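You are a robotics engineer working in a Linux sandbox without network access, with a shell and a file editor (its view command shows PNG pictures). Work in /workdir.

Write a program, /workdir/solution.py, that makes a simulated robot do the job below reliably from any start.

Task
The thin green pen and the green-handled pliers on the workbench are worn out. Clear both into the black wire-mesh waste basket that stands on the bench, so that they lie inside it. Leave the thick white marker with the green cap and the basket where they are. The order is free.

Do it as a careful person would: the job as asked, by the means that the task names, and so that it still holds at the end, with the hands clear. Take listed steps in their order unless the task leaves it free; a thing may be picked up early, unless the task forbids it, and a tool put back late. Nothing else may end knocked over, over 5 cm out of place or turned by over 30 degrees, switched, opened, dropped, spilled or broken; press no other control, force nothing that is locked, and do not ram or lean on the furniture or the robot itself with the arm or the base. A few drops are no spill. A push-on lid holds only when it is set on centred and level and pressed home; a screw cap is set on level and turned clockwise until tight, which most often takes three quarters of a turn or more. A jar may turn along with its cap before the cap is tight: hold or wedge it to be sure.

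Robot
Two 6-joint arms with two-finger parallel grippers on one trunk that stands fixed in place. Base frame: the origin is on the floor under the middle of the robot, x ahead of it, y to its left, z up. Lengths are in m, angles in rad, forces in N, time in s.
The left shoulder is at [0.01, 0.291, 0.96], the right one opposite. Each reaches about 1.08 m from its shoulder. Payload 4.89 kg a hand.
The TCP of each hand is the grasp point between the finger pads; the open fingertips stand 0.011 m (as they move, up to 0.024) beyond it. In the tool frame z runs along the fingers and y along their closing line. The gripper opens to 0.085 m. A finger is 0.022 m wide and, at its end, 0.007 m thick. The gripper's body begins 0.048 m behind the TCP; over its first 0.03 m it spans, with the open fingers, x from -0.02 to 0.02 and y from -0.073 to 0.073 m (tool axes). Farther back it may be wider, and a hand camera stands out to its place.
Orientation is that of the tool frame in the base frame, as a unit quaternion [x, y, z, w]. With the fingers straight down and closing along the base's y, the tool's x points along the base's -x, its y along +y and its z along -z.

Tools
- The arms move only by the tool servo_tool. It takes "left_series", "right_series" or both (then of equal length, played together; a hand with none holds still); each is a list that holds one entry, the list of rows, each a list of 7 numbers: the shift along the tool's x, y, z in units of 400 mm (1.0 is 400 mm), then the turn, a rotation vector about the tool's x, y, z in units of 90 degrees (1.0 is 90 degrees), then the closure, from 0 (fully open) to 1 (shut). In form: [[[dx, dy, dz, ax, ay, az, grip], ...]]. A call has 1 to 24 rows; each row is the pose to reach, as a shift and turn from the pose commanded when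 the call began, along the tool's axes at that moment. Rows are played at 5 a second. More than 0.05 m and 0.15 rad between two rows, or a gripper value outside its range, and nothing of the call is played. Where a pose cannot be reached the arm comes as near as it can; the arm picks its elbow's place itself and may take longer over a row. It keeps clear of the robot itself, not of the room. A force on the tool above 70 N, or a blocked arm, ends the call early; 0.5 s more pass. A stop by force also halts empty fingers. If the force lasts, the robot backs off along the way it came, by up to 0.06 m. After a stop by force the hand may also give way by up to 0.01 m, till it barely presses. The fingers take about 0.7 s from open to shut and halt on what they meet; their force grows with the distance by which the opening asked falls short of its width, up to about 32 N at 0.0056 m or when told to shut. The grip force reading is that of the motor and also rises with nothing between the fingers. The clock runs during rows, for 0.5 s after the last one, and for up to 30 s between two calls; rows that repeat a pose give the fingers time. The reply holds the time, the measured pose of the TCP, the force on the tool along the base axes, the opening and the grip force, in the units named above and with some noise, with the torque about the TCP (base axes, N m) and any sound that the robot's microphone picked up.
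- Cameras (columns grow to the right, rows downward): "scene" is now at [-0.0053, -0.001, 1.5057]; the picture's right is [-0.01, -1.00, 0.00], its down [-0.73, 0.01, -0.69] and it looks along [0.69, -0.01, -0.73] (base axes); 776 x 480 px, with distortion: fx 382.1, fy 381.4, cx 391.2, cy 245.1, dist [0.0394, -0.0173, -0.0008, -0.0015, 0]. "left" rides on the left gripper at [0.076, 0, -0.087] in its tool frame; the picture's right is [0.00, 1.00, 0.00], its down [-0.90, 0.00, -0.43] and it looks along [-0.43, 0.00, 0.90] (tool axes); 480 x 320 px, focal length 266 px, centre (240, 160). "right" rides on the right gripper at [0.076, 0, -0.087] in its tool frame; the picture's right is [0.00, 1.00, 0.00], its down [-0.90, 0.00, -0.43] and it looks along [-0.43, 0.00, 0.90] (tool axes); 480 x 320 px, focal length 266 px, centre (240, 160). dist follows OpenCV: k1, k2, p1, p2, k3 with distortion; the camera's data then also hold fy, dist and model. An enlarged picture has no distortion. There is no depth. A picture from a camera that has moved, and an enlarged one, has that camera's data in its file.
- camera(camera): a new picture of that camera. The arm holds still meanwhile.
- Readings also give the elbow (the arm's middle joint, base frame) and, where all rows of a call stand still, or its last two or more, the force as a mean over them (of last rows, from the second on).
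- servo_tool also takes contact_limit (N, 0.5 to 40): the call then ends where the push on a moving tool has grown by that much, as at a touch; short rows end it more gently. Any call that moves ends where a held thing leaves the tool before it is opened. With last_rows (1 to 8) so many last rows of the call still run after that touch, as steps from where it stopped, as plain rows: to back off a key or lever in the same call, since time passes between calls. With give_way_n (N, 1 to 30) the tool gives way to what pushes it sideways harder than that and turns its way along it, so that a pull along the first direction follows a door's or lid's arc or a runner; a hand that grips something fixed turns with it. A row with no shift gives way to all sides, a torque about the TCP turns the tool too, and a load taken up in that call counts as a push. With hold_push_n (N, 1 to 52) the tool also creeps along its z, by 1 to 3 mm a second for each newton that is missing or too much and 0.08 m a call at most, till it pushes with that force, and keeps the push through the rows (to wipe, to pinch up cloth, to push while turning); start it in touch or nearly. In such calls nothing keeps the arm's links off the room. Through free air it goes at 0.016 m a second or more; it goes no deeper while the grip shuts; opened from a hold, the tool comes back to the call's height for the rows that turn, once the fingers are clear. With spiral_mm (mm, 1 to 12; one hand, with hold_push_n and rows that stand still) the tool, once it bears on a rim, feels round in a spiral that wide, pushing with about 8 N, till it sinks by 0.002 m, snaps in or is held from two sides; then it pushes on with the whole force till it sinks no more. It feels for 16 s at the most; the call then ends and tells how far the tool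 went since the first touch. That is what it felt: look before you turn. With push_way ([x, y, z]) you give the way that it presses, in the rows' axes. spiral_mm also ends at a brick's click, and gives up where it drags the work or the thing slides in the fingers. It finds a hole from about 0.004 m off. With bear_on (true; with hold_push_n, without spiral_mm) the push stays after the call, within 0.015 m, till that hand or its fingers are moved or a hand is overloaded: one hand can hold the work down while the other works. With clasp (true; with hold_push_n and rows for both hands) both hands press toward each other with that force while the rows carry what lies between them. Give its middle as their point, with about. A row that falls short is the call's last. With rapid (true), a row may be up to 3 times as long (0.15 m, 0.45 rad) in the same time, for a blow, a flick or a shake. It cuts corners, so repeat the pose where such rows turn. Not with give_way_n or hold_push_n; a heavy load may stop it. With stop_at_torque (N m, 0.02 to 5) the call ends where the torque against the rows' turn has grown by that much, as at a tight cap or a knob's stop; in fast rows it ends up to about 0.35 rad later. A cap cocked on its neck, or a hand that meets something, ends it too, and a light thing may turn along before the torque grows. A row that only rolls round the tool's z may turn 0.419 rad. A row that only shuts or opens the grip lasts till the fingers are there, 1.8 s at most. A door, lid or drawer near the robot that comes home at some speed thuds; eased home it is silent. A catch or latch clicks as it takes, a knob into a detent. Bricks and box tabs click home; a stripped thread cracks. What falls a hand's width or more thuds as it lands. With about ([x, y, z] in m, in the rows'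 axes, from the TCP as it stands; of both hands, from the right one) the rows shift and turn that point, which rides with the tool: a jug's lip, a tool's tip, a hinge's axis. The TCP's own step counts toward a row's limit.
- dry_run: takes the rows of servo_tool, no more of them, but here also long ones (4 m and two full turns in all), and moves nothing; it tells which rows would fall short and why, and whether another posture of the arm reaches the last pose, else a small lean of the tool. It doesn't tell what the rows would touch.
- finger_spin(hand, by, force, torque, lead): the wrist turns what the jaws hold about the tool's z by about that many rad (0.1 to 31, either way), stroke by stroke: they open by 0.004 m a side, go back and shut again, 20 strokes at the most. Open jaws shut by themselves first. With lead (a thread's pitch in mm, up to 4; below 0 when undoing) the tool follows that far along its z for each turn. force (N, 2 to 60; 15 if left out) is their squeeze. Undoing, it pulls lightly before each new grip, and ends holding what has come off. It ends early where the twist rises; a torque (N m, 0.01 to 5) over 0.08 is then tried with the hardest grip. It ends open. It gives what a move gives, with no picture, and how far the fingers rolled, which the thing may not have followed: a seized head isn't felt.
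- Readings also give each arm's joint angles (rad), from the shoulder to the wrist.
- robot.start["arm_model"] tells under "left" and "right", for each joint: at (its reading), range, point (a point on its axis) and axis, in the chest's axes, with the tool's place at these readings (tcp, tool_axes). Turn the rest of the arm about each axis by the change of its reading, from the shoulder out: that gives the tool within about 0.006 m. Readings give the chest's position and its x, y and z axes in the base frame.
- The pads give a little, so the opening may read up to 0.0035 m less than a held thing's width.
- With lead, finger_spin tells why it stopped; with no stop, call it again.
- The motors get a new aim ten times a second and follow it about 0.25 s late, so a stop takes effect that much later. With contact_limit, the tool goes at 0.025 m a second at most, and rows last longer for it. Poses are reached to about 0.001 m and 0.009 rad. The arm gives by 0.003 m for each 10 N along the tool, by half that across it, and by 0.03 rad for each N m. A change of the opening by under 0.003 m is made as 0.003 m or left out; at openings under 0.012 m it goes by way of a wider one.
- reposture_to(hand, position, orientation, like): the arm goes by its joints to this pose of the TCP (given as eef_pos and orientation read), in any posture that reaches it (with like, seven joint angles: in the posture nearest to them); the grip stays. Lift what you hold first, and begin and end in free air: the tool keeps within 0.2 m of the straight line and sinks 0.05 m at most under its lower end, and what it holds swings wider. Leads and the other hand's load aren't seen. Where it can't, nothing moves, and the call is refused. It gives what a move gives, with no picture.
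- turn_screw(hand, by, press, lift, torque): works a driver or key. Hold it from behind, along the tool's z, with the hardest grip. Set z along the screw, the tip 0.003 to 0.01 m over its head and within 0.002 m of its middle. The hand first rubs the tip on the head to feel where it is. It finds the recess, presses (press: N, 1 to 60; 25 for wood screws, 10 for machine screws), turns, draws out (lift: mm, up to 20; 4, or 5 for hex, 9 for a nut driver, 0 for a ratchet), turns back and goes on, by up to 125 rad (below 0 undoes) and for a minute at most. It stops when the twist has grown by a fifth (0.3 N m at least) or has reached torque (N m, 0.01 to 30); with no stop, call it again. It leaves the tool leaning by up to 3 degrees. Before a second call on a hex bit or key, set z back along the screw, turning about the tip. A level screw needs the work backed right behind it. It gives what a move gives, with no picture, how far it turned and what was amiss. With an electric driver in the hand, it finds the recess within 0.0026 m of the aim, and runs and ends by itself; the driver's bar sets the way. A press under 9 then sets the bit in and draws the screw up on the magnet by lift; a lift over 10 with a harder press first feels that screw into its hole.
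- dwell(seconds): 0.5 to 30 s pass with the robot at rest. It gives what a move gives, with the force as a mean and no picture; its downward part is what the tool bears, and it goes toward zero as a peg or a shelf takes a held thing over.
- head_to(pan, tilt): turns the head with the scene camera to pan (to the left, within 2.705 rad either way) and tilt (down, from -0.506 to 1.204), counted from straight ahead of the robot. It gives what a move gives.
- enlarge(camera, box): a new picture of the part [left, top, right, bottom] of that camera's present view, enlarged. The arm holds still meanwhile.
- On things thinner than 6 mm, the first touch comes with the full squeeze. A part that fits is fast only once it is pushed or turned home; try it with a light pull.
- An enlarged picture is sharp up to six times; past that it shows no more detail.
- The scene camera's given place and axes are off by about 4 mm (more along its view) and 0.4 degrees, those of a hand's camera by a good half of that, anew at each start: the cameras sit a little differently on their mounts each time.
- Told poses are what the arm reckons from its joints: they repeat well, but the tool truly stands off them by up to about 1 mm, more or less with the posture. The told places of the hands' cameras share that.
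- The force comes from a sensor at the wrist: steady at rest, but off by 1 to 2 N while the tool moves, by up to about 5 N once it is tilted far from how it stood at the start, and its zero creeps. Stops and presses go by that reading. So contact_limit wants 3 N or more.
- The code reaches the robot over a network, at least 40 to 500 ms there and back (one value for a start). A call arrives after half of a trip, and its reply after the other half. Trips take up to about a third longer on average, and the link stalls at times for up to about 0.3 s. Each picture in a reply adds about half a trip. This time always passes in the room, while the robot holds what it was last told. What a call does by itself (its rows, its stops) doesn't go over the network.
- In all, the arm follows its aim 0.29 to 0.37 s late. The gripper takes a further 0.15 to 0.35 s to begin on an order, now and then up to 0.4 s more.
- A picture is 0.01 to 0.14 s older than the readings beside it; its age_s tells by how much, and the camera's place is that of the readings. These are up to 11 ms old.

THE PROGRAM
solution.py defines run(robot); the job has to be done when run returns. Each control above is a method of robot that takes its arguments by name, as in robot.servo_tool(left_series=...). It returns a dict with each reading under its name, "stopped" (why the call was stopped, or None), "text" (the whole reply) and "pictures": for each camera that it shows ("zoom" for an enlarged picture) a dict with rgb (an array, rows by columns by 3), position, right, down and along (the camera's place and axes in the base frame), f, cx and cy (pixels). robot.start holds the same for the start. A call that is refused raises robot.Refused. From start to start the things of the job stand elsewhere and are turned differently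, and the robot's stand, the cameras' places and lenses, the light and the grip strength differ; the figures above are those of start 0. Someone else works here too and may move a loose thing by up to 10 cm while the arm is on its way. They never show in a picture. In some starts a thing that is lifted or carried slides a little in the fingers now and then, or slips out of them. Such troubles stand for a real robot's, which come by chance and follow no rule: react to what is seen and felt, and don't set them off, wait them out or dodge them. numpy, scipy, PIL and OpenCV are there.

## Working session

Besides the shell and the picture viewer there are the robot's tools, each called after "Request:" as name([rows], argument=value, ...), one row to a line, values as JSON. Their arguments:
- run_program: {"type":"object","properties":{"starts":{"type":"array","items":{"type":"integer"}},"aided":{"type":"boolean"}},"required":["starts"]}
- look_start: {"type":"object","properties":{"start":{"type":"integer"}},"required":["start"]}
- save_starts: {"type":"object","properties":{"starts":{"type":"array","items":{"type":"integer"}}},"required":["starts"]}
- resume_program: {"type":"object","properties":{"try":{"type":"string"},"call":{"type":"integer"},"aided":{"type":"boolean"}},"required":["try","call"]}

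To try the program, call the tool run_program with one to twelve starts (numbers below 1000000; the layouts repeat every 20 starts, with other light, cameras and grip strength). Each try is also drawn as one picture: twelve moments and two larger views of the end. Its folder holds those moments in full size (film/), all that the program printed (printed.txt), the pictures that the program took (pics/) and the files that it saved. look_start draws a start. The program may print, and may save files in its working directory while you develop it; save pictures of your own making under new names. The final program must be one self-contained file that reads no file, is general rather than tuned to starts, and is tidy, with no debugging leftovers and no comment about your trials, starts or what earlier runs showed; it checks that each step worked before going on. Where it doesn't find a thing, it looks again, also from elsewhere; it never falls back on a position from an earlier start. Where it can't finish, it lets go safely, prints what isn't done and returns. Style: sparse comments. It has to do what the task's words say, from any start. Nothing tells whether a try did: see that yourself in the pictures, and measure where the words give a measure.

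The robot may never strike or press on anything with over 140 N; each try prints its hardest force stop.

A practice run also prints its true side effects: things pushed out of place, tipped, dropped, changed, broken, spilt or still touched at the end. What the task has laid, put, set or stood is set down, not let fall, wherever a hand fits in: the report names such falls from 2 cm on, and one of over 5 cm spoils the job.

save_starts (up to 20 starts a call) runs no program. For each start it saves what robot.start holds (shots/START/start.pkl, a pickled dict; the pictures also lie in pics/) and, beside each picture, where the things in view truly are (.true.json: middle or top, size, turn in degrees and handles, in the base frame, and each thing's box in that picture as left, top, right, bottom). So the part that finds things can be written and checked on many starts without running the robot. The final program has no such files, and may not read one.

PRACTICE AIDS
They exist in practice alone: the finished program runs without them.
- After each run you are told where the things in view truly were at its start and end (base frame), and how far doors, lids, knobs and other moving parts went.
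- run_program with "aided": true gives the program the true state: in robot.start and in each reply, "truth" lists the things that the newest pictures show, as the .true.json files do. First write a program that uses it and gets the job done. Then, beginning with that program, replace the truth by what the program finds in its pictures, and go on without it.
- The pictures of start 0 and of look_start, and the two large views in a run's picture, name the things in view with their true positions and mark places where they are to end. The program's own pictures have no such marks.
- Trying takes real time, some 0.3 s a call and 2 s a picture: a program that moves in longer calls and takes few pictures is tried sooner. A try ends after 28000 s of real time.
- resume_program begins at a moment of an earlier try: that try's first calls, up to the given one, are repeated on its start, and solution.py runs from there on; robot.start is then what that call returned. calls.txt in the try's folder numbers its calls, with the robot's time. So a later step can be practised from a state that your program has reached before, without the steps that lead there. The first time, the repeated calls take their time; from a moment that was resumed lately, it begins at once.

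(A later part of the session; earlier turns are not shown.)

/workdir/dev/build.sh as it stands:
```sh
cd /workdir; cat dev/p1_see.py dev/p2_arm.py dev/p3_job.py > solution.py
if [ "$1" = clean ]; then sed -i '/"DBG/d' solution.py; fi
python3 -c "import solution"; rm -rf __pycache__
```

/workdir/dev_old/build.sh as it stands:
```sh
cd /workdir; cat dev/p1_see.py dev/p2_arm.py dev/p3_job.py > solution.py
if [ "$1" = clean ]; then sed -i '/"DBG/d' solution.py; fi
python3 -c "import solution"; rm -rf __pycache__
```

```bash
cd /workdir && sh dev/build.sh clean && wc -l solution.py && cat solution.py | sed -n 1,430p
```

```text
841 solution.py
"""Clears the green pen and the green-handled pliers into the mesh waste basket."""
from collections import namedtuple
from contextlib import contextmanager
from itertools import product

import cv2
import numpy as np
from scipy.spatial.transform import Rotation

BENCH = 0.78
BENCH_AREA = (0.40, 1.15, -0.85, 0.85)
UP = np.array([0.0, 0.0, 1.0])

# The basket's rings: radius, height over the bench, half thickness, half height.
RIM = (0.126, 0.283, 0.004, 0.007)
FOOT = (0.105, 0.015, 0.002, 0.015)

# Shapes are in a thing's own frame, x toward its tip. Strokes are its green parts' middle lines,
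# spreads the angles by which its handles may lie open. Only a firm grip is fit for carrying.
Thing = namedtuple("Thing", "name strokes radius spreads half_length width height grips")
Grip = namedtuple("Grip", "x y width firm")
HANDLE = np.array([[-0.074, 0.0195], [-0.045, 0.020], [-0.020, 0.019], [0.012, 0.0145]])
PIVOT = 0.054
PLIERS = Thing("pliers", np.array([HANDLE, HANDLE * [1, -1]]), radius=0.0063,
               spreads=(0.0, 0.08, 0.16, 0.24), half_length=0.086, width=0.049, height=0.008,
               grips=(Grip(0.004, 0, 0.049, True), Grip(-0.012, 0, 0.052, True),
                      Grip(0.024, 0, 0.042, False), Grip(0.066, 0, 0.022, False),
                      Grip(-0.062, 0.02, 0.013, False), Grip(-0.062, -0.02, 0.013, False)))
PEN = Thing("pen", np.array([[[-0.0595, 0.0], [0.0145, 0.0]]]), radius=0.0048,
            spreads=(0.0,), half_length=0.071, width=0.010, height=0.005,
            grips=tuple(Grip(x, 0, 0.010, abs(x) < 0.04)
                        for x in (0.002, 0.02, 0.036, -0.03, 0.046, -0.053)))
PEN_SLEEVE = np.linspace(0.024, 0.048, 8)

UNSEEN = 128
THING_CERTAIN = 0.7
THING_SEEN = 0.53
THING_STILL_THERE = 0.22
BASKET_SEEN = 0.42

Spot = namedtuple("Spot", "xy score yaw spread view", defaults=[0.0, 0.0, None])


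def unit(v):
    return v / np.linalg.norm(v, axis=-1, keepdims=True)


def heading(angle):
    return np.stack([np.cos(angle), np.sin(angle), np.zeros_like(angle)], axis=-1)


def plane_axes(yaw):
    return heading(yaw + np.array([0, np.pi / 2]))[:, :2]


def wrap(angle):
    return (angle + np.pi) % (2 * np.pi) - np.pi


def lattice(*axes):
    return np.stack(np.meshgrid(*axes, indexing="ij"), axis=-1).reshape(-1, len(axes))


def span(half, step):
    return np.arange(-round(half / step), round(half / step) + 1) * step


def around(xy, half):
    return xy[0] - half, xy[0] + half, xy[1] - half, xy[1] + half


def best(spots):
    return max(spots, key=lambda spot: spot.score)


# ---------------------------------------------------------------- seeing

def project(picture, points):
    """Pixel columns and rows of base-frame points; far outside for those behind the camera."""
    ray = points - picture["position"]
    depth = np.maximum(ray @ picture["along"], 1e-3)
    x = np.clip(ray @ picture["right"] / depth, -1.7, 1.7)
    y = np.clip(ray @ picture["down"] / depth, -1.2, 1.2)
    if picture.get("dist") is not None:
        k1, k2, p1, p2, k3 = picture["dist"]
        r = x * x + y * y
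        x, y = (x * k + 2 * p1 * x * y + p2 * (r + 2 * x * x),
                y * k + 2 * p2 * x * y + p1 * (r + 2 * y * y))
    return picture["f"] * x + picture["cx"], picture.get("fy", picture["f"]) * y + picture["cy"]


def colours(picture, points, blur):
    """Colours at a 2-D array of points, and which of the points are in the picture."""
    image = cv2.GaussianBlur(np.asarray(picture["rgb"], np.float32), (0, 0), blur)
    u, v = project(picture, points)
    shown = (u > 1) & (u < image.shape[1] - 1) & (v > 1) & (v < image.shape[0] - 1)
    return cv2.remap(image, np.float32(u - 0.5), np.float32(v - 0.5), cv2.INTER_LINEAR), shown


def ring_contrast(picture, centres, ring, gap):
    """How well the two outlines of a black ring show at each of the centres."""
    radius, height, half_thick, half_high = ring
    out = heading(np.linspace(0, 2 * np.pi, 60, endpoint=False))
    line = np.c_[centres, np.full(len(centres), BENCH + height)][:, None] + radius * out
    ray = line - picture["position"]
    across = unit(np.cross(ray, np.cross(UP, out)))
    half = np.hypot(half_thick * np.sum(across * out, axis=-1), half_high * across[..., 2])
    blur = max(0.6, 0.5 * gap * picture["f"] / np.linalg.norm(ray, axis=-1).mean())
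    total = 0
    for side in (-1, 1):
        on, _ = colours(picture, line + side * across * np.maximum(half - gap, 0)[..., None], blur)
        off, shown = colours(picture, line + side * across * (half + gap)[..., None], blur)
        lighter = 2 * (off.max(-1) - on.max(-1)) - 1.3 * (off.min(-1) - on.min(-1))
        black = np.exp(-(np.ptp(on, axis=-1) / 70) ** 2)
        contrast = np.tanh(lighter / (0.45 * off.max(-1) + 20))
        total = total + np.mean(shown * black * contrast, axis=1) / 2
    return total


def find_basket(picture, area):
    def best_of(centres, gap):
        score = (ring_contrast(picture, centres, RIM, gap)
                 + ring_contrast(picture, centres, FOOT, gap))
        return centres[score.argmax()], score.max()

    xy, _ = best_of(lattice(np.arange(*area[:2], 0.008), np.arange(*area[2:], 0.008)), 0.007)
    xy, score = best_of(xy + lattice(span(0.012, 0.002), span(0.012, 0.002)), 0.004)
    xy, _ = best_of(xy + lattice(span(0.003, 0.0005), span(0.003, 0.0005)), 0.002)
    return Spot(xy, score)


def hinged(points, spread):
    """Where points on the handles are when these are swung open."""
    x, y = np.moveaxis(np.asarray(points, float), -1, 0)
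    swung = PIVOT + (x - PIVOT + 1j * y) * np.exp(-1j * spread * np.sign(y))
    return np.stack([swung.real, swung.imag], axis=-1)


def stroke_distance(thing, spread, points):
    """Distance of points in the thing's frame from its green parts; below zero inside them."""
    nearest = np.inf
    for stroke in hinged(thing.strokes, spread):
        for a, b in zip(stroke, stroke[1:]):
            t = np.clip((points - a) @ (b - a) / np.sum((b - a) ** 2), 0, 1)
            nearest = np.minimum(nearest, np.linalg.norm(points - a - np.outer(t, b - a), axis=-1))
    return nearest - thing.radius


def sides(points):
    return points[points[:, 1] < 0], points[points[:, 1] > 0]


def evenly_high(parts):
    return 0.6 * np.mean(parts, axis=0) + 0.4 * np.min(parts, axis=0)


def disc(size):
    return cv2.getStructuringElement(cv2.MORPH_ELLIPSE, (size, size))


def greenness(rgb):
    """From 0 to 1, much the same in warm shade as in white light."""
    red, green, blue = np.moveaxis(np.log(rgb + 10), -1, 0)
    over_wood = 1.65 * green - red - 0.65 * blue
    over_teal = green - 1.4 * blue + 0.4 * red
    over_yellow = (rgb[..., 1] - rgb[..., 0]) / 70 + 30 / (rgb[..., 1] + 20)
    excess = np.minimum.reduce([over_wood, 1.5 * over_teal, over_yellow])
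    layer = cv2.GaussianBlur(np.clip((excess - 0.08) / 0.15, 0, 1), (0, 0), 0.7)
    return cv2.morphologyEx(layer, cv2.MORPH_CLOSE, disc(7))


def clutter(rgb):
    """What is not the colour of wood and, unlike glare, has sharp edges."""
    red, green, blue = np.moveaxis(rgb, -1, 0)
    wood = (red > green) & (green > blue) & (red > 1.2 * blue)
    steps = cv2.morphologyEx(np.log(rgb + 20), cv2.MORPH_GRADIENT, np.ones((3, 3))).max(-1)
    return np.float32(~wood & (cv2.dilate(steps, disc(13)) > 0.2))


class TopView:
    """A picture and its close-ups, laid flat onto a level plane."""

    def __init__(self, pictures, area, z):
        self.origin, self.cell = np.array([area[0], area[2]]), 0.001
        xs, ys = np.arange(*area[:2], self.cell), np.arange(*area[2:], self.cell)
        points = lattice(xs, ys, [z]).reshape(len(xs), len(ys), 3)
        rgb, shown = np.full(points.shape, UNSEEN, np.float32), np.zeros(points.shape[:2], bool)
        for picture in pictures:
            patch, covered = colours(picture, points, 0.6)
            rgb[covered] = patch[covered]
            shown |= covered
        self.xy = points[..., :2]
        self.green, self.light, self.clutter = greenness(rgb), rgb.max(-1), clutter(rgb) * shown

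    def read(self, layer, places, points, beyond=0):
        """The layer's mean over points of a thing's frame, for each place (x, y, yaw)."""
        x, y, yaw = np.float32(places - np.r_[self.origin, 0]).T[:, :, None]
        a, b = np.float32(points).T
        rows = (x + np.cos(yaw) * a - np.sin(yaw) * b) / self.cell
        columns = (y + np.sin(yaw) * a + np.cos(yaw) * b) / self.cell
        return cv2.remap(layer, columns, rows, cv2.INTER_LINEAR, borderValue=beyond).mean(axis=1)

    def plain_score(self, places, inside, beside):
        return self.read(self.green, places, inside) - self.read(self.green, places, beside)

    def pen_score(self, places, barrel, beside):
        """Unlike the marker, the pen is thin, green all along its barrel and has a dark sleeve."""
        thirds = [self.read(self.green, places, part) for part in np.array_split(barrel, 3)]
        flanks = [self.read(self.green, places, part) for part in sides(beside)]
        shape = evenly_high(thirds) - np.maximum(*flanks)
        left, sleeve, right = (self.read(self.light, places, lattice(PEN_SLEEVE, [y]), UNSEEN)
                               for y in (0.009, 0, -0.009))
        lighter = np.minimum(self.read(self.light, places, barrel[::5]), np.maximum(left, right))
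        return shape * np.interp((sleeve + 5) / (lighter + 5), [0.75, 0.95], [1, 0.5])

    def pliers_score(self, places, handles, beside):
        """Unlike pen and marker side by side, the pliers are green all along both handles."""
        halves = [self.read(self.green, places, part)
                  for handle in sides(handles) for part in np.array_split(handle, 2)]
        return evenly_high(halves) - self.read(self.green, places, beside)

    def matcher(self, thing, spread, step, rate=None):
        points = lattice(span(0.1, step), span(0.07, step))
        distance = stroke_distance(thing, spread, points)
        inside, beside = points[distance < 0], points[(distance > 0.001) & (distance < 0.009)]
        rate = rate or (self.pen_score if thing is PEN else self.pliers_score)

        def best_of(places):
            score = rate(places, inside, beside)
            place = places[score.argmax()]
            return Spot(place[:2], score.max(), wrap(place[2]), spread, self)
        return best_of

    def fit(self, thing):
        seeds = self.xy[::3, ::3][self.green[::3, ::3] > 0.5]
        seeds = seeds[::1 + len(seeds) // 2000]
        if not len(seeds):
            return Spot(self.origin, 0.0, view=self)
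        guesses = []
        for spread in thing.spreads:
            best_of = self.matcher(thing, spread, 0.004)
            anchor = hinged(thing.strokes[0], spread).mean(axis=0)
            guesses += [best_of(np.c_[seeds - anchor @ plane_axes(yaw), np.full(len(seeds), yaw)])
                        for yaw in np.radians(np.arange(0, 360, 5))]
        guesses.sort(key=lambda spot: spot.score)
        return best(self.refine(thing, spot) for spot in guesses[-5:])

    def refine(self, thing, spot):
        for step, turn in ((0.0015, 0.02), (0.0005, 0.007)):
            shifts = span(3 * step, step)
            places = np.r_[spot.xy, spot.yaw] + lattice(shifts, shifts, span(3 * turn, turn))
            spreads = np.clip(spot.spread + 1.5 * span(turn, turn), 0, thing.spreads[-1])
            spot = best(self.matcher(thing, spread, 0.0015)(places) for spread in set(spreads))
        return spot

    def follow(self, thing, spot):
        """Corrects a known spot; lengthwise only for a clear gain, as an end may be out of view."""
        best_of = self.matcher(thing, spot.spread, 0.0015, self.plain_score)
        along, across = plane_axes(spot.yaw)
        aside, turn = lattice(span(0.006, 0.001), span(0.08, 0.01)).T
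        spots = [best_of(np.c_[spot.xy + shift * along + np.outer(aside, across), spot.yaw + turn])
                 for shift in span(0.006, 0.002)]
        return max(spots, key=lambda new: new.score - 6 * abs(along @ (new.xy - spot.xy)))

    def erase(self, thing, spot):
        green = self.green > 0
        points = (self.xy[green] - spot.xy) @ plane_axes(spot.yaw).T
        self.green[green] *= stroke_distance(thing, spot.spread, points) > 0.005


def find_thing(pictures, thing, area):
    """A pliers handle looks much like the pen's barrel, so the better fit claims its green."""
    view = TopView(pictures, area, BENCH + thing.height)
    other = PLIERS if thing is PEN else PEN
    spot, rival = view.fit(thing), view.fit(other)
    if rival.score > max(spot.score, THING_SEEN):
        view.erase(other, rival)
        spot = view.fit(thing)
    return spot


# ---------------------------------------------------------------- arm geometry
# A pose is (x, y, z, yaw, lean x, lean y). With yaw and lean zero the fingers point down and the
# camera is on the robot's side; the lean points where the wrist leans to.

DOWN = np.diag([-1.0, 1.0, -1.0])
FULL_OPENING = 0.0853
FINGER_WIDTH = 0.022
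OVER_RIM = BENCH + 0.385
HOVER = 0.075
BASKET_GAP = 0.012
FLAT_THINGS = 0.015
MOST_LEAN_TO_CARRY = 0.35
BESIDE_BASKET = 0.25
TOOL_LENGTH, WRIST_LENGTH, WRIST_OFFSET, UPPER_ARM, FOREARM = 0.242, 0.1, 0.134, 0.425, 0.392

Grasp = namedtuple("Grasp", "cost gap pose width opening firm")


def make_pose(xy, z, yaw=0.0, lean=(0.0, 0.0)):
    return np.r_[xy, z, yaw, lean]


def shifted(pose, shift):
    return pose + np.r_[shift, 0, 0, 0]


def moved_with(pose, old, new):
    """The pose, kept in its place on a thing whose spot has been corrected."""
    turn = wrap(new.yaw - old.yaw)
    axes = plane_axes(turn)
    return make_pose(new.xy + (pose[:2] - old.xy) @ axes, pose[2], pose[3] + turn, pose[4:] @ axes)


def tool_axes(poses):
    yaw, lean_x, lean_y = np.moveaxis(poses[..., 3:], -1, 0)
    lean = Rotation.from_rotvec(np.stack([-lean_y, lean_x, 0 * yaw], axis=-1))
    return (lean * Rotation.from_rotvec(np.multiply.outer(yaw, UP))).as_matrix() @ DOWN


def drawn_back(poses, distance):
    fingers = tool_axes(poses)[..., 2]
    return poses - distance * np.concatenate([fingers, 0 * fingers], axis=-1)


def tip_reach(opening):
    """How far the fingertips stand beyond the TCP."""
    return np.sqrt(0.0572 ** 2 - (opening / 2 - 0.005) ** 2) - 0.0323


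def body_balls(opening):
    """Balls (x, y, z, radius) in the tool frame that cover the gripper's body and its camera."""
    knuckle = 0.052 + 0.12 * opening
    return np.vstack([lattice([0], [0], np.arange(-0.11, -0.2, -0.02), [0.04]),
                      lattice([-0.009, 0.009], [-knuckle, knuckle], [-0.058, -0.074], [0.013]),
                      (0.08, 0, -0.099, 0.025), (-0.04, 0, -0.09, 0.02), (-0.04, 0, -0.112, 0.02)])


def finger_balls(opening):
    tip, root = opening / 2 + 0.003, opening / 2 + 0.014
    return np.vstack([lattice([-0.006, 0.006], [-tip, tip], [tip_reach(opening) - 0.005], [0.006]),
                      lattice([-0.008, 0.008], [-root, root], [-0.025], [0.012])])


def thing_balls(thing, spot, pose):
    """Balls that cover a thing, in the frame of the tool that has taken it at this pose."""
    radius = thing.height
    end, side = thing.half_length - radius, thing.width / 2 - radius
    flat = np.array([(end, 0), (0, side), (0, -side), (-end, side), (-end, -side)])
    axes = tool_axes(pose)
    middle = (np.r_[spot.xy, BENCH + radius] - pose[:3]) @ axes * [1, 0, 1]
    points = middle + flat @ heading(spot.yaw + np.array([0, np.pi / 2])) @ axes
    return np.c_[points, np.full(len(points), radius)]


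def to_base(poses, points):
    return poses[:, None, :3] + np.einsum("nij,mj->nmi", tool_axes(poses), points)


class Arm:
    """One arm's reach and its clearance from the basket."""

    def __init__(self, start, side):
        self.side = side
        self.sign = 1 if side == "left" else -1
        self.base = np.add(start["chest position"], start["arm_model"][side]["point"][0])
        self.rest = make_pose((0.5, 0.45 * self.sign), OVER_RIM + 0.03)
        self.opening = FULL_OPENING
        self.load = None
        self.tried_in_vain = []

    def bearing(self, point):
        """The direction of the plane in which the arm bends when its wrist is over the point."""
        x, y = np.moveaxis(point[..., :2] - self.base[:2], -1, 0)
        outward = np.arcsin(np.minimum(WRIST_OFFSET / np.hypot(x, y), 1))
        return np.arctan2(y, x) + self.sign * outward

    def links(self, poses):
        """Ball centres and radii that cover wrist and forearm, and which poses can be reached."""
        fingers = tool_axes(poses)[..., 2]
        top = poses[:, :3] - TOOL_LENGTH * fingers
        bearing = self.bearing(top)
        ahead = heading(bearing)
        left = np.cross(UP, ahead)
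        corner = top - WRIST_LENGTH * unit(np.cross(fingers, left))
        wrist = corner + self.sign * WRIST_OFFSET * left
        stretch = np.linalg.norm(wrist - self.base, axis=-1)
        cosine = (stretch ** 2 + UPPER_ARM ** 2 - FOREARM ** 2) / (2 * stretch * UPPER_ARM)
        rise = np.arcsin((wrist - self.base)[:, 2] / stretch) + np.arccos(np.clip(cosine, -1, 1))
        elbow = self.base + UPPER_ARM * (np.cos(rise)[:, None] * ahead + np.outer(np.sin(rise), UP))
        inward = -self.sign * 0.016 * left
        parts = ((top + 0.03 * fingers, top - 0.02 * fingers, 3, 0.048), (top, corner, 5, 0.052),
                 (corner, wrist, 7, 0.047), (wrist + inward, elbow + inward, 16, 0.063))
        centres = np.concatenate([np.linspace(a, b, n, axis=1) for a, b, n, _ in parts], axis=1)
        radii = np.concatenate([np.full(n, radius) for _, _, n, radius in parts])
        reachable = (stretch < UPPER_ARM + FOREARM - 0.018) & (np.abs(poses[:, 3] - bearing) < 2.75)
        return centres, radii, reachable

    def clearance(self, poses, basket, opening=None):
        """The least gap of arm, hand or load to the basket or to flat things; -1 out of reach."""
        opening = opening or self.opening
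        low = np.vstack([finger_balls(opening), *([] if self.load is None else self.load)])
        balls = np.vstack([body_balls(opening), low])
        centres, radii, reachable = self.links(poses)
        centres = np.concatenate([centres, to_base(poses, balls[:, :3])], axis=1)
        radii = np.r_[radii, balls[:, 3]]
        r = np.linalg.norm(centres[..., :2] - basket, axis=-1) - FOOT[0]
        z = centres[..., 2] - BENCH
        flare, height = RIM[0] - FOOT[0], RIM[1] + RIM[3] - RIM[2]
        t = np.clip((r * flare + z * height) / (flare ** 2 + height ** 2), 0, 1)
        wall = np.interp(t, [0, 1], [FOOT[2], RIM[2]])
        to_basket = np.hypot(r - t * flare, z - t * height) - wall - radii
        to_bench = (z - radii - FLAT_THINGS)[:, :-len(low)]
        return np.where(reachable, np.c_[to_basket, to_bench].min(axis=1), -1.0)

    def way_clearance(self, poses, basket):
        steps = np.concatenate([np.linspace(a, b, 30) for a, b in zip(poses, poses[1:])])
        return self.clearance(steps, basket).min()

    def above(self, xy, z=OVER_RIM, yaw=0.0):
        """The most upright pose that reaches the point."""
        back = -heading(self.bearing(np.asarray(xy)))[:2]
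        poses = np.array([make_pose(xy, z, yaw, lean * back) for lean in np.arange(0, 0.9, 0.05)])
        reachable = self.links(shifted(poses, 0.015 * UP))[2]
        return poses[reachable.argmax() if reachable.any() else -1]

    def beside(self, pose, basket):
        """A place near the pose where the hand can rise past the basket."""
        away = pose[:2] - basket
```

```bash
cd /workdir && sleep 1 && sed -n 430,900p solution.py
```

```text
        away = pose[:2] - basket
        return basket + unit(away) * np.clip(np.linalg.norm(away), 0.27, 0.32)

    def route(self, start, goal, basket):
        """Poses that lead to the goal round the basket, or None."""
        def ways_out(pose):
            if np.linalg.norm(pose[:2] - basket) < FOOT[0]:
                return [[], [self.above(basket, yaw=pose[3])]]
            xy = self.beside(pose, basket)
            low, high = self.above(xy, pose[2] + 0.02, pose[3]), self.above(xy, yaw=pose[3])
            return [[], [high], [low], [low, high]]

        ways = [a + b + c[::-1] + [goal]
                for a, b, c in product(ways_out(start), ([], [self.rest]), ways_out(goal))]
        ways.sort(key=len)
        at_ends = self.clearance(np.array([start, goal]), basket).min()
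        gaps = [self.way_clearance([start] + way, basket) for way in ways]
        enough = min(0.035, max(gaps) - 0.002)
        if enough < min(0.004, at_ends - 0.005):
            return None
        return next(way for way, gap in zip(ways, gaps) if gap >= enough)

    def plan_grasp(self, thing, spot, basket, yaw_now=0.0):
        return min((self.plan_grip(grip, spot, basket, yaw_now) for grip in thing.grips),
                   key=lambda grasp: grasp.cost)

    def plan_grip(self, grip, spot, basket, yaw_now):
        """The cheapest way to take this grip; the pose is the one with the fingers shut."""
        width = grip.width + (0 if grip.y else 3.1 * spot.spread * (abs(grip.x - PIVOT) + 0.011))
        opening = min(width + 0.023, FULL_OPENING)
        play = (opening - width) / 2 - 0.005
        flip, pitch, roll, aside = lattice(
            [0, np.pi], span(1.05, 0.15), span(0.09, 0.045), [-play, 0, play]).T
        direction = spot.yaw - np.sign(grip.y) * spot.spread
        along, across = plane_axes(direction)
        corner = FINGER_WIDTH / 2 * np.sin(pitch)
        xy = (spot.xy + hinged(grip[:2], spot.spread) @ plane_axes(spot.yaw)
              + np.outer(aside, across) - np.outer(corner, along))
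        z = BENCH + np.abs(corner) + opening / 2 * np.abs(roll)
        bearing = self.bearing(spot.xy)
        yaw = bearing + wrap(direction + flip - bearing)
        poses = drawn_back(np.c_[xy, z, yaw, np.outer(pitch, along) + np.outer(roll, across)],
                           tip_reach(grip.width))
        gap = np.min([self.clearance(drawn_back(poses, back), basket, opening)
                      for back in (0, HOVER / 2, HOVER)], axis=0) - (play < 0)
        reach = opening / 2 + np.array([0.001, 0.005, 0.009])
        prints = lattice(span(0.012, 0.004), np.r_[-reach, reach])
        blocked = spot.view.read(spot.view.clutter, np.c_[xy, yaw], prints)
        firm = grip.firm & (np.abs(pitch) < MOST_LEAN_TO_CARRY)
        repeats = sum(np.linalg.norm((poses - pose) * [20, 20, 0, 1, 1, 1], axis=1) < 0.3
                      for pose in self.tried_in_vain)
        cost = (1.5 * np.abs(pitch) + 8 * np.abs(roll) + 30 * np.abs(aside) + 15 * abs(grip.x)
                + 0.1 * np.abs(yaw) + 0.15 * np.abs(yaw - yaw_now) + 4 * blocked + 5 * ~firm
                + np.interp(gap, [-1, 0, 0.005, 0.012, 0.035], [1000, 12, 3, 0.6, 0])
                + 3 * np.linalg.norm(spot.xy - self.base[:2]) + 2 * repeats)
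        i = cost.argmin()
        return Grasp(cost[i], gap[i], poses[i], grip.width, opening, firm[i])

    def plan_pull(self, pose, spot, basket):
        """How far the hand can draw a thing toward the free place beside the basket."""
        x, y = basket + [0, np.copysign(BESIDE_BASKET, spot.xy[1] - basket[1])] - spot.xy
        ends = []
        for share in (0, 0.5, 1):
            poses = np.linspace(pose, shifted(pose, (share * x, y, 0)), 20)
            gaps = np.minimum.accumulate(self.clearance(poses, basket))
            ends.append(poses[gaps > min(gaps[0], BASKET_GAP) - 0.002][-1])
        return min(ends, key=lambda end: np.linalg.norm(end - shifted(pose, (x, y, 0))))

    def plan_release(self, basket):
        """The pose that brings the load lowest in the basket before the wrist nears the rim."""
        entry = self.above(basket)
        x, y, lean_x, lean_y = lattice(np.arange(-0.05, 0.031, 0.01), span(0.03, 0.01),
                                       np.arange(-0.2, 0.46, 0.05), span(0.1, 0.1)).T
        poses = np.c_[basket + np.c_[x, y], np.full(len(x), BENCH + 0.2), 0 * x, lean_x, lean_y]
        poses = poses[self.clearance(poses, basket) > BASKET_GAP]
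        if not len(poses):
            return None
        for step in (0.064, 0.032, 0.016, 0.008, 0.004, 0.002):
            lower = shifted(poses, -step * UP)
            free = self.clearance(lower, basket) > BASKET_GAP
            poses[free] = lower[free]
        load = to_base(poses, self.load[:, :3])
        own_side = self.sign * (load[..., 1].mean(axis=1) - basket[1])
        cost = load[..., 2].min(axis=1) + load[..., 2].mean(axis=1) - 0.3 * own_side
        for pose in poses[np.argsort(cost)]:
            if self.way_clearance([entry, pose], basket) > BASKET_GAP - 0.001:
                return pose
        return None


# ---------------------------------------------------------------- the job

ATTEMPTS = 10
TOUCH, BUMP = 4.5, 10.0
LAST_STRETCH = 0.07
VIEWPOINTS = (0.5, -0.6), (0.82, 0.6)
LOOKOUTS = np.array([(0, 0.25), (0.05, 0.55), (0.2, 0.15), (0.2, -0.15), (0, -0.25), (0.05, -0.55)])


class Trouble(Exception):
    """A step did not work out."""


class Job:
    def __init__(self, robot):
        self.robot = robot
        self.readings = robot.start
        self.arms = [Arm(robot.start, side) for side in ("left", "right")]
        self.basket = None

    # -- moving

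    def pose(self, arm):
        position = np.array(self.readings[f"{arm.side}_eef_pos"])
        axes = Rotation.from_quat(self.readings[f"{arm.side}_orientation"]).as_matrix()
        lean = -axes[:2, 2] / np.sinc(np.arccos(min(-axes[2, 2], 1)) / np.pi)
        turn = tool_axes(make_pose((0, 0), 0, 0, lean)).T @ axes
        bearing = arm.bearing(position)
        return np.r_[position, bearing + wrap(np.arctan2(turn[0, 1], turn[0, 0]) - bearing), lean]

    def width(self, arm):
        return self.readings[f"{arm.side}_gripper_width"]

    def play(self, arm, poses, **options):
        here = self.pose(arm)
        axes = tool_axes(here)
        shifts = (poses[:, :3] - here[:3]) @ axes / 0.4
        turns = Rotation.from_matrix(axes.T @ tool_axes(poses)).as_rotvec() / (np.pi / 2)
        closure = 1.0 if arm.load is not None else np.clip(1 - arm.opening / FULL_OPENING, 0, 1)
        rows = np.c_[shifts, turns, np.full(len(poses), closure)].tolist()
        self.readings = self.robot.servo_tool(**{f"{arm.side}_series": [rows]}, **options)

    def move(self, arm, goal, step=0.045, **options):
        """Goes straight to the pose, easing in and out."""
        while True:
            here = self.pose(arm)
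            change = goal - here
            distance, angle = np.linalg.norm(change.reshape(2, 3), axis=1)
            rows = np.pi / 2 * max(distance / step, angle / 0.14)
            parts = max(1, np.ceil(rows / 23))
            count = max(1, int(np.ceil(rows / parts)))
            eased = (1 - np.cos(np.pi * np.r_[1:count + 1, count] / count)) / 2
            self.play(arm, here + np.outer(eased / parts, change), **options)
            if self.readings["stopped"]:
                raise Trouble(self.readings["stopped"])
            if parts == 1:
                break
        if np.linalg.norm(self.pose(arm)[:3] - goal[:3]) > 0.015:
            raise Trouble(f"the {arm.side} hand fell short of its aim")

    def feel(self, arm, goal):
        """Creeps toward the pose; tells whether a touch ended the way."""
        here = self.pose(arm)
        count = int(np.clip(np.linalg.norm(goal[:3] - here[:3]) / 0.003, 1, 24))
        self.play(arm, np.linspace(here, goal, count + 1)[1:], contact_limit=TOUCH)
        return bool(self.readings["stopped"])

    def way_to(self, arm, goal):
        way = arm.route(self.pose(arm), goal, self.basket)
        if way is None:
            raise Trouble("no clear way round the basket")
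        return way

    def travel(self, arm, goal):
        for pose in self.way_to(arm, goal):
            self.move(arm, pose)

    def approach(self, arm, goal):
        """Travels to a pose near the bench; on the last stretch any touch stops the hand."""
        for pose in self.way_to(arm, goal)[:-1]:
            self.move(arm, pose)
        change = goal - self.pose(arm)
        distance = np.linalg.norm(change[:3])
        if distance > 1.5 * LAST_STRETCH:
            self.move(arm, goal - change * LAST_STRETCH / distance)
        self.move(arm, goal, contact_limit=BUMP)

    def work_fingers(self, arm):
        for _ in range(3):
            before = self.width(arm)
            self.play(arm, np.tile(self.pose(arm), (2, 1)))
            if abs(self.width(arm) - before) < 0.001:
                break

    def open(self, arm):
        arm.load = None
        self.work_fingers(arm)

    def back_off(self, arm, distance):
        self.move(arm, drawn_back(self.pose(arm), distance), step=0.02)

    def let_go(self, arm):
        """Empties the hand; a load that is still up in the air is first set down."""
        self.work_fingers(arm)
        here = self.pose(arm)
        inside = np.linalg.norm(here[:2] - self.basket) < FOOT[0] and here[2] < BENCH + RIM[1]
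        if self.width(arm) > 0.004 and here[2] > BENCH + 0.045 and not inside:
            xy = self.basket + [0, BESIDE_BASKET * arm.sign]
            self.travel(arm, arm.above(xy, here[2]))
            self.feel(arm, arm.above(xy, BENCH + 0.012))
        self.open(arm)

    def retire(self, arm):
        if arm.load is not None:
            self.let_go(arm)
        if self.pose(arm)[2] < BENCH + 0.055:
            self.back_off(arm, HOVER)
        if np.linalg.norm(self.pose(arm) - arm.rest) > 0.03:
            self.travel(arm, arm.rest)

    def retire_all(self, but=None):
        for arm in self.arms:
            if arm is not but:
                self.retire(arm)

    # -- looking

    def picture(self, camera):
        return self.robot.camera(camera=camera)["pictures"][camera]

    def close_up(self, camera, picture, area):
        u, v = project(picture, lattice(area[:2], area[2:], [BENCH]))
        height, width = picture["rgb"].shape[:2]
        box = np.clip([u.min(), v.min(), u.max(), v.max()], 0, [width, height] * 2).astype(int)
        if min(box[2:] - box[:2]) < 30:
            return picture
        return self.robot.enlarge(camera=camera, box=box.tolist())["pictures"]["zoom"]

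    def glance_at_basket(self):
        """Places the basket roughly with the head camera, from other angles if need be."""
        spots = []
        for pan, tilt in ((0.0, 0.75), (0.25, 0.6), (-0.25, 0.6), (0.0, 0.9)):
            self.readings = self.robot.head_to(pan=pan, tilt=tilt)
            spots.append(find_basket(self.picture("scene"), BENCH_AREA))
            if spots[-1].score > BASKET_SEEN:
                break
        self.basket = best(spots).xy

    def centre_over_basket(self, arm):
        """Brings the hand over the basket and measures the basket's place with the hand camera."""
        for _ in range(4):
            self.travel(arm, arm.above(np.clip(self.basket, *VIEWPOINTS)))
            spot = find_basket(self.picture(arm.side), around(self.pose(arm), 0.16))
            shift = np.linalg.norm(spot.xy - self.basket)
            if spot.score < BASKET_SEEN and shift > 0.01:
                self.glance_at_basket()
                continue
            self.basket = spot.xy
            if shift < 0.03:
                return
        raise Trouble("the basket does not show under the hand")

    def in_basket(self, spot):
        return spot.score > THING_SEEN and np.linalg.norm(spot.xy - self.basket) < FOOT[0] - 0.012

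    def look_down(self, arm, thing, xy):
        self.retire_all(but=arm)
        self.travel(arm, arm.above(np.clip(xy - [0.05, 0], *VIEWPOINTS)))
        picture = self.picture(arm.side)
        guess = find_thing([picture], thing, BENCH_AREA)
        detail = self.close_up(arm.side, picture, around(guess.xy, 0.1))
        return find_thing([picture, detail], thing, around(guess.xy, 0.16))

    def look_close(self, arm, thing, spot):
        """Where the thing is now, and whether that is away from the spot."""
        found = find_thing([self.picture(arm.side)], thing, around(spot.xy, 0.22))
        followed = found.view.follow(thing, spot)
        if followed.score > max(THING_STILL_THERE, found.score - 0.2):
            return followed, False
        if found.score < THING_SEEN:
            raise Trouble(f"lost sight of the {thing.name}")
        return found, True

    def arm_near(self, xy):
        return max(self.arms, key=lambda arm: arm.sign * xy[1])

    def search(self, thing):
        """The head camera hints where to look; the hand cameras look there, then elsewhere."""
        self.retire_all()
        scene = self.picture("scene")
        details = [self.close_up("scene", scene, (*BENCH_AREA[:2], y - 0.25, y + 0.25))
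                   for y in (-0.5, 0.5, 0.0)]
        hint = find_thing([scene, *details], thing, BENCH_AREA)
        self.centre_over_basket(self.arm_near(hint.xy))
        spots = []
        for xy in (hint.xy, self.basket, *(self.basket + LOOKOUTS)):
            spot = self.look_down(self.arm_near(xy), thing, xy)
            if spot.score > THING_SEEN and np.linalg.norm(spot.xy - xy) > 0.08:
                spot = self.look_down(self.arm_near(spot.xy), thing, spot.xy)
            if spot.score > THING_CERTAIN:
                return spot
            spots.append(spot)
        return best(spots) if best(spots).score > THING_SEEN else None

    # -- handling

    def check_place(self, arm, thing, spot):
        seen, moved = self.look_close(arm, thing, spot)
        if moved:
            raise Trouble(f"the place of the {thing.name} has changed")
        return seen

    def check_hold(self, arm, grasp):
        if not 0.6 * grasp.width < self.width(arm) < 1.15 * grasp.width + 0.004:
            raise Trouble(f"the {arm.side} hand has no proper hold")

    def line_up(self, arm, thing, spot):
        """Brings the open hand over the thing until a close look agrees with the aim."""
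        for _ in range(4):
            grasp = arm.plan_grasp(thing, spot, self.basket, self.pose(arm)[3])
            if grasp.gap < 0:
                raise Trouble(f"no room to grip the {thing.name}")
            arm.opening = grasp.opening
            arm.tried_in_vain.append(grasp.pose)
            self.approach(arm, drawn_back(grasp.pose, HOVER))
            seen, moved = self.look_close(arm, thing, spot)
            if not moved:
                return seen, grasp._replace(pose=moved_with(grasp.pose, spot, seen))
            spot = seen
        raise Trouble(f"could not line up with the {thing.name}")

    def seize(self, arm, thing, spot, grasp):
        # The fingers reach farther when shut, so after the touch the hand rises by that much.
        touch = drawn_back(grasp.pose, tip_reach(grasp.opening) - tip_reach(grasp.width))
        steepness = -tool_axes(touch)[2, 2]
        self.move(arm, drawn_back(touch, 0.024 / steepness), contact_limit=BUMP)
        self.check_place(arm, thing, spot)
        if not self.feel(arm, drawn_back(touch, -0.008 / steepness)):
            raise Trouble("the fingers did not meet the bench")
        pose = shifted(grasp.pose, (self.pose(arm)[2] - touch[2] + 0.001) * UP)
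        self.move(arm, pose)
        spot = self.check_place(arm, thing, spot)
        arm.load = thing_balls(thing, spot, pose) if grasp.firm else []
        self.work_fingers(arm)
        self.check_hold(arm, grasp)
        arm.tried_in_vain.clear()

    def pull_clear(self, arm, spot):
        raised = shifted(self.pose(arm), 0.003 * UP)
        self.move(arm, raised)
        self.move(arm, arm.plan_pull(raised, spot, self.basket), step=0.02)
        self.open(arm)

    def carry(self, arm, thing, grasp):
        """Keeps the load low until it is beside the basket, then takes it over the rim."""
        self.back_off(arm, 0.055)
        self.check_hold(arm, grasp)
        # In case of a fall, the pen keeps off the bench's edge and the pliers off the basket.
        x, y = (0.05, BESIDE_BASKET) if thing is PEN else (0.0, BESIDE_BASKET + 0.04)
        for z in (self.pose(arm)[2], OVER_RIM):
            self.travel(arm, arm.above(self.basket + [x, y * arm.sign], z))
            self.check_hold(arm, grasp)
        self.centre_over_basket(arm)
        self.check_hold(arm, grasp)

    def deposit(self, arm):
        entry, release = arm.above(self.basket), arm.plan_release(self.basket)
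        if release is None:
            raise Trouble("the hand does not fit into the basket")
        self.move(arm, entry)
        self.move(arm, entry + 0.85 * (release - entry), step=0.03)
        self.feel(arm, release)
        self.open(arm)
        self.move(arm, entry, step=0.03)

    def clear_away(self, thing):
        """Tells whether the thing is seen in the basket in the end."""
        for _ in range(ATTEMPTS):
            with self.surviving_trouble():
                spot = self.search(thing)
                if spot is None:
                    print(f"Cannot see the {thing.name}.")
                    return False
                if self.in_basket(spot):
                    return True
                arm = min(self.arms, key=lambda arm: arm.plan_grasp(thing, spot, self.basket).cost)
                self.retire_all(but=arm)
                spot, grasp = self.line_up(arm, thing, spot)
                self.seize(arm, thing, spot, grasp)
                if not grasp.firm:
                    self.pull_clear(arm, spot)
                    continue
                self.carry(arm, thing, grasp)
                self.deposit(arm)
                if self.in_basket(self.look_down(arm, thing, self.basket)):
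                    return True
        return False

    @contextmanager
    def surviving_trouble(self):
        try:
            yield
        except (Trouble, self.robot.Refused) as trouble:
            print(f"Setback: {trouble}")


def run(robot):
    job = Job(robot)
    cleared = set()
    with job.surviving_trouble():
        for arm in job.arms:
            job.move(arm, arm.rest)
        job.glance_at_basket()
        for thing in (PEN, PLIERS) * 2:
            if thing.name not in cleared and job.clear_away(thing):
                cleared.add(thing.name)
        for _ in range(3):
            with job.surviving_trouble():
                job.retire_all()
                break
    for thing in (PEN, PLIERS):
        print(f"{thing.name}: " + ("in the basket" if thing.name in cleared else "NOT DONE"))
```

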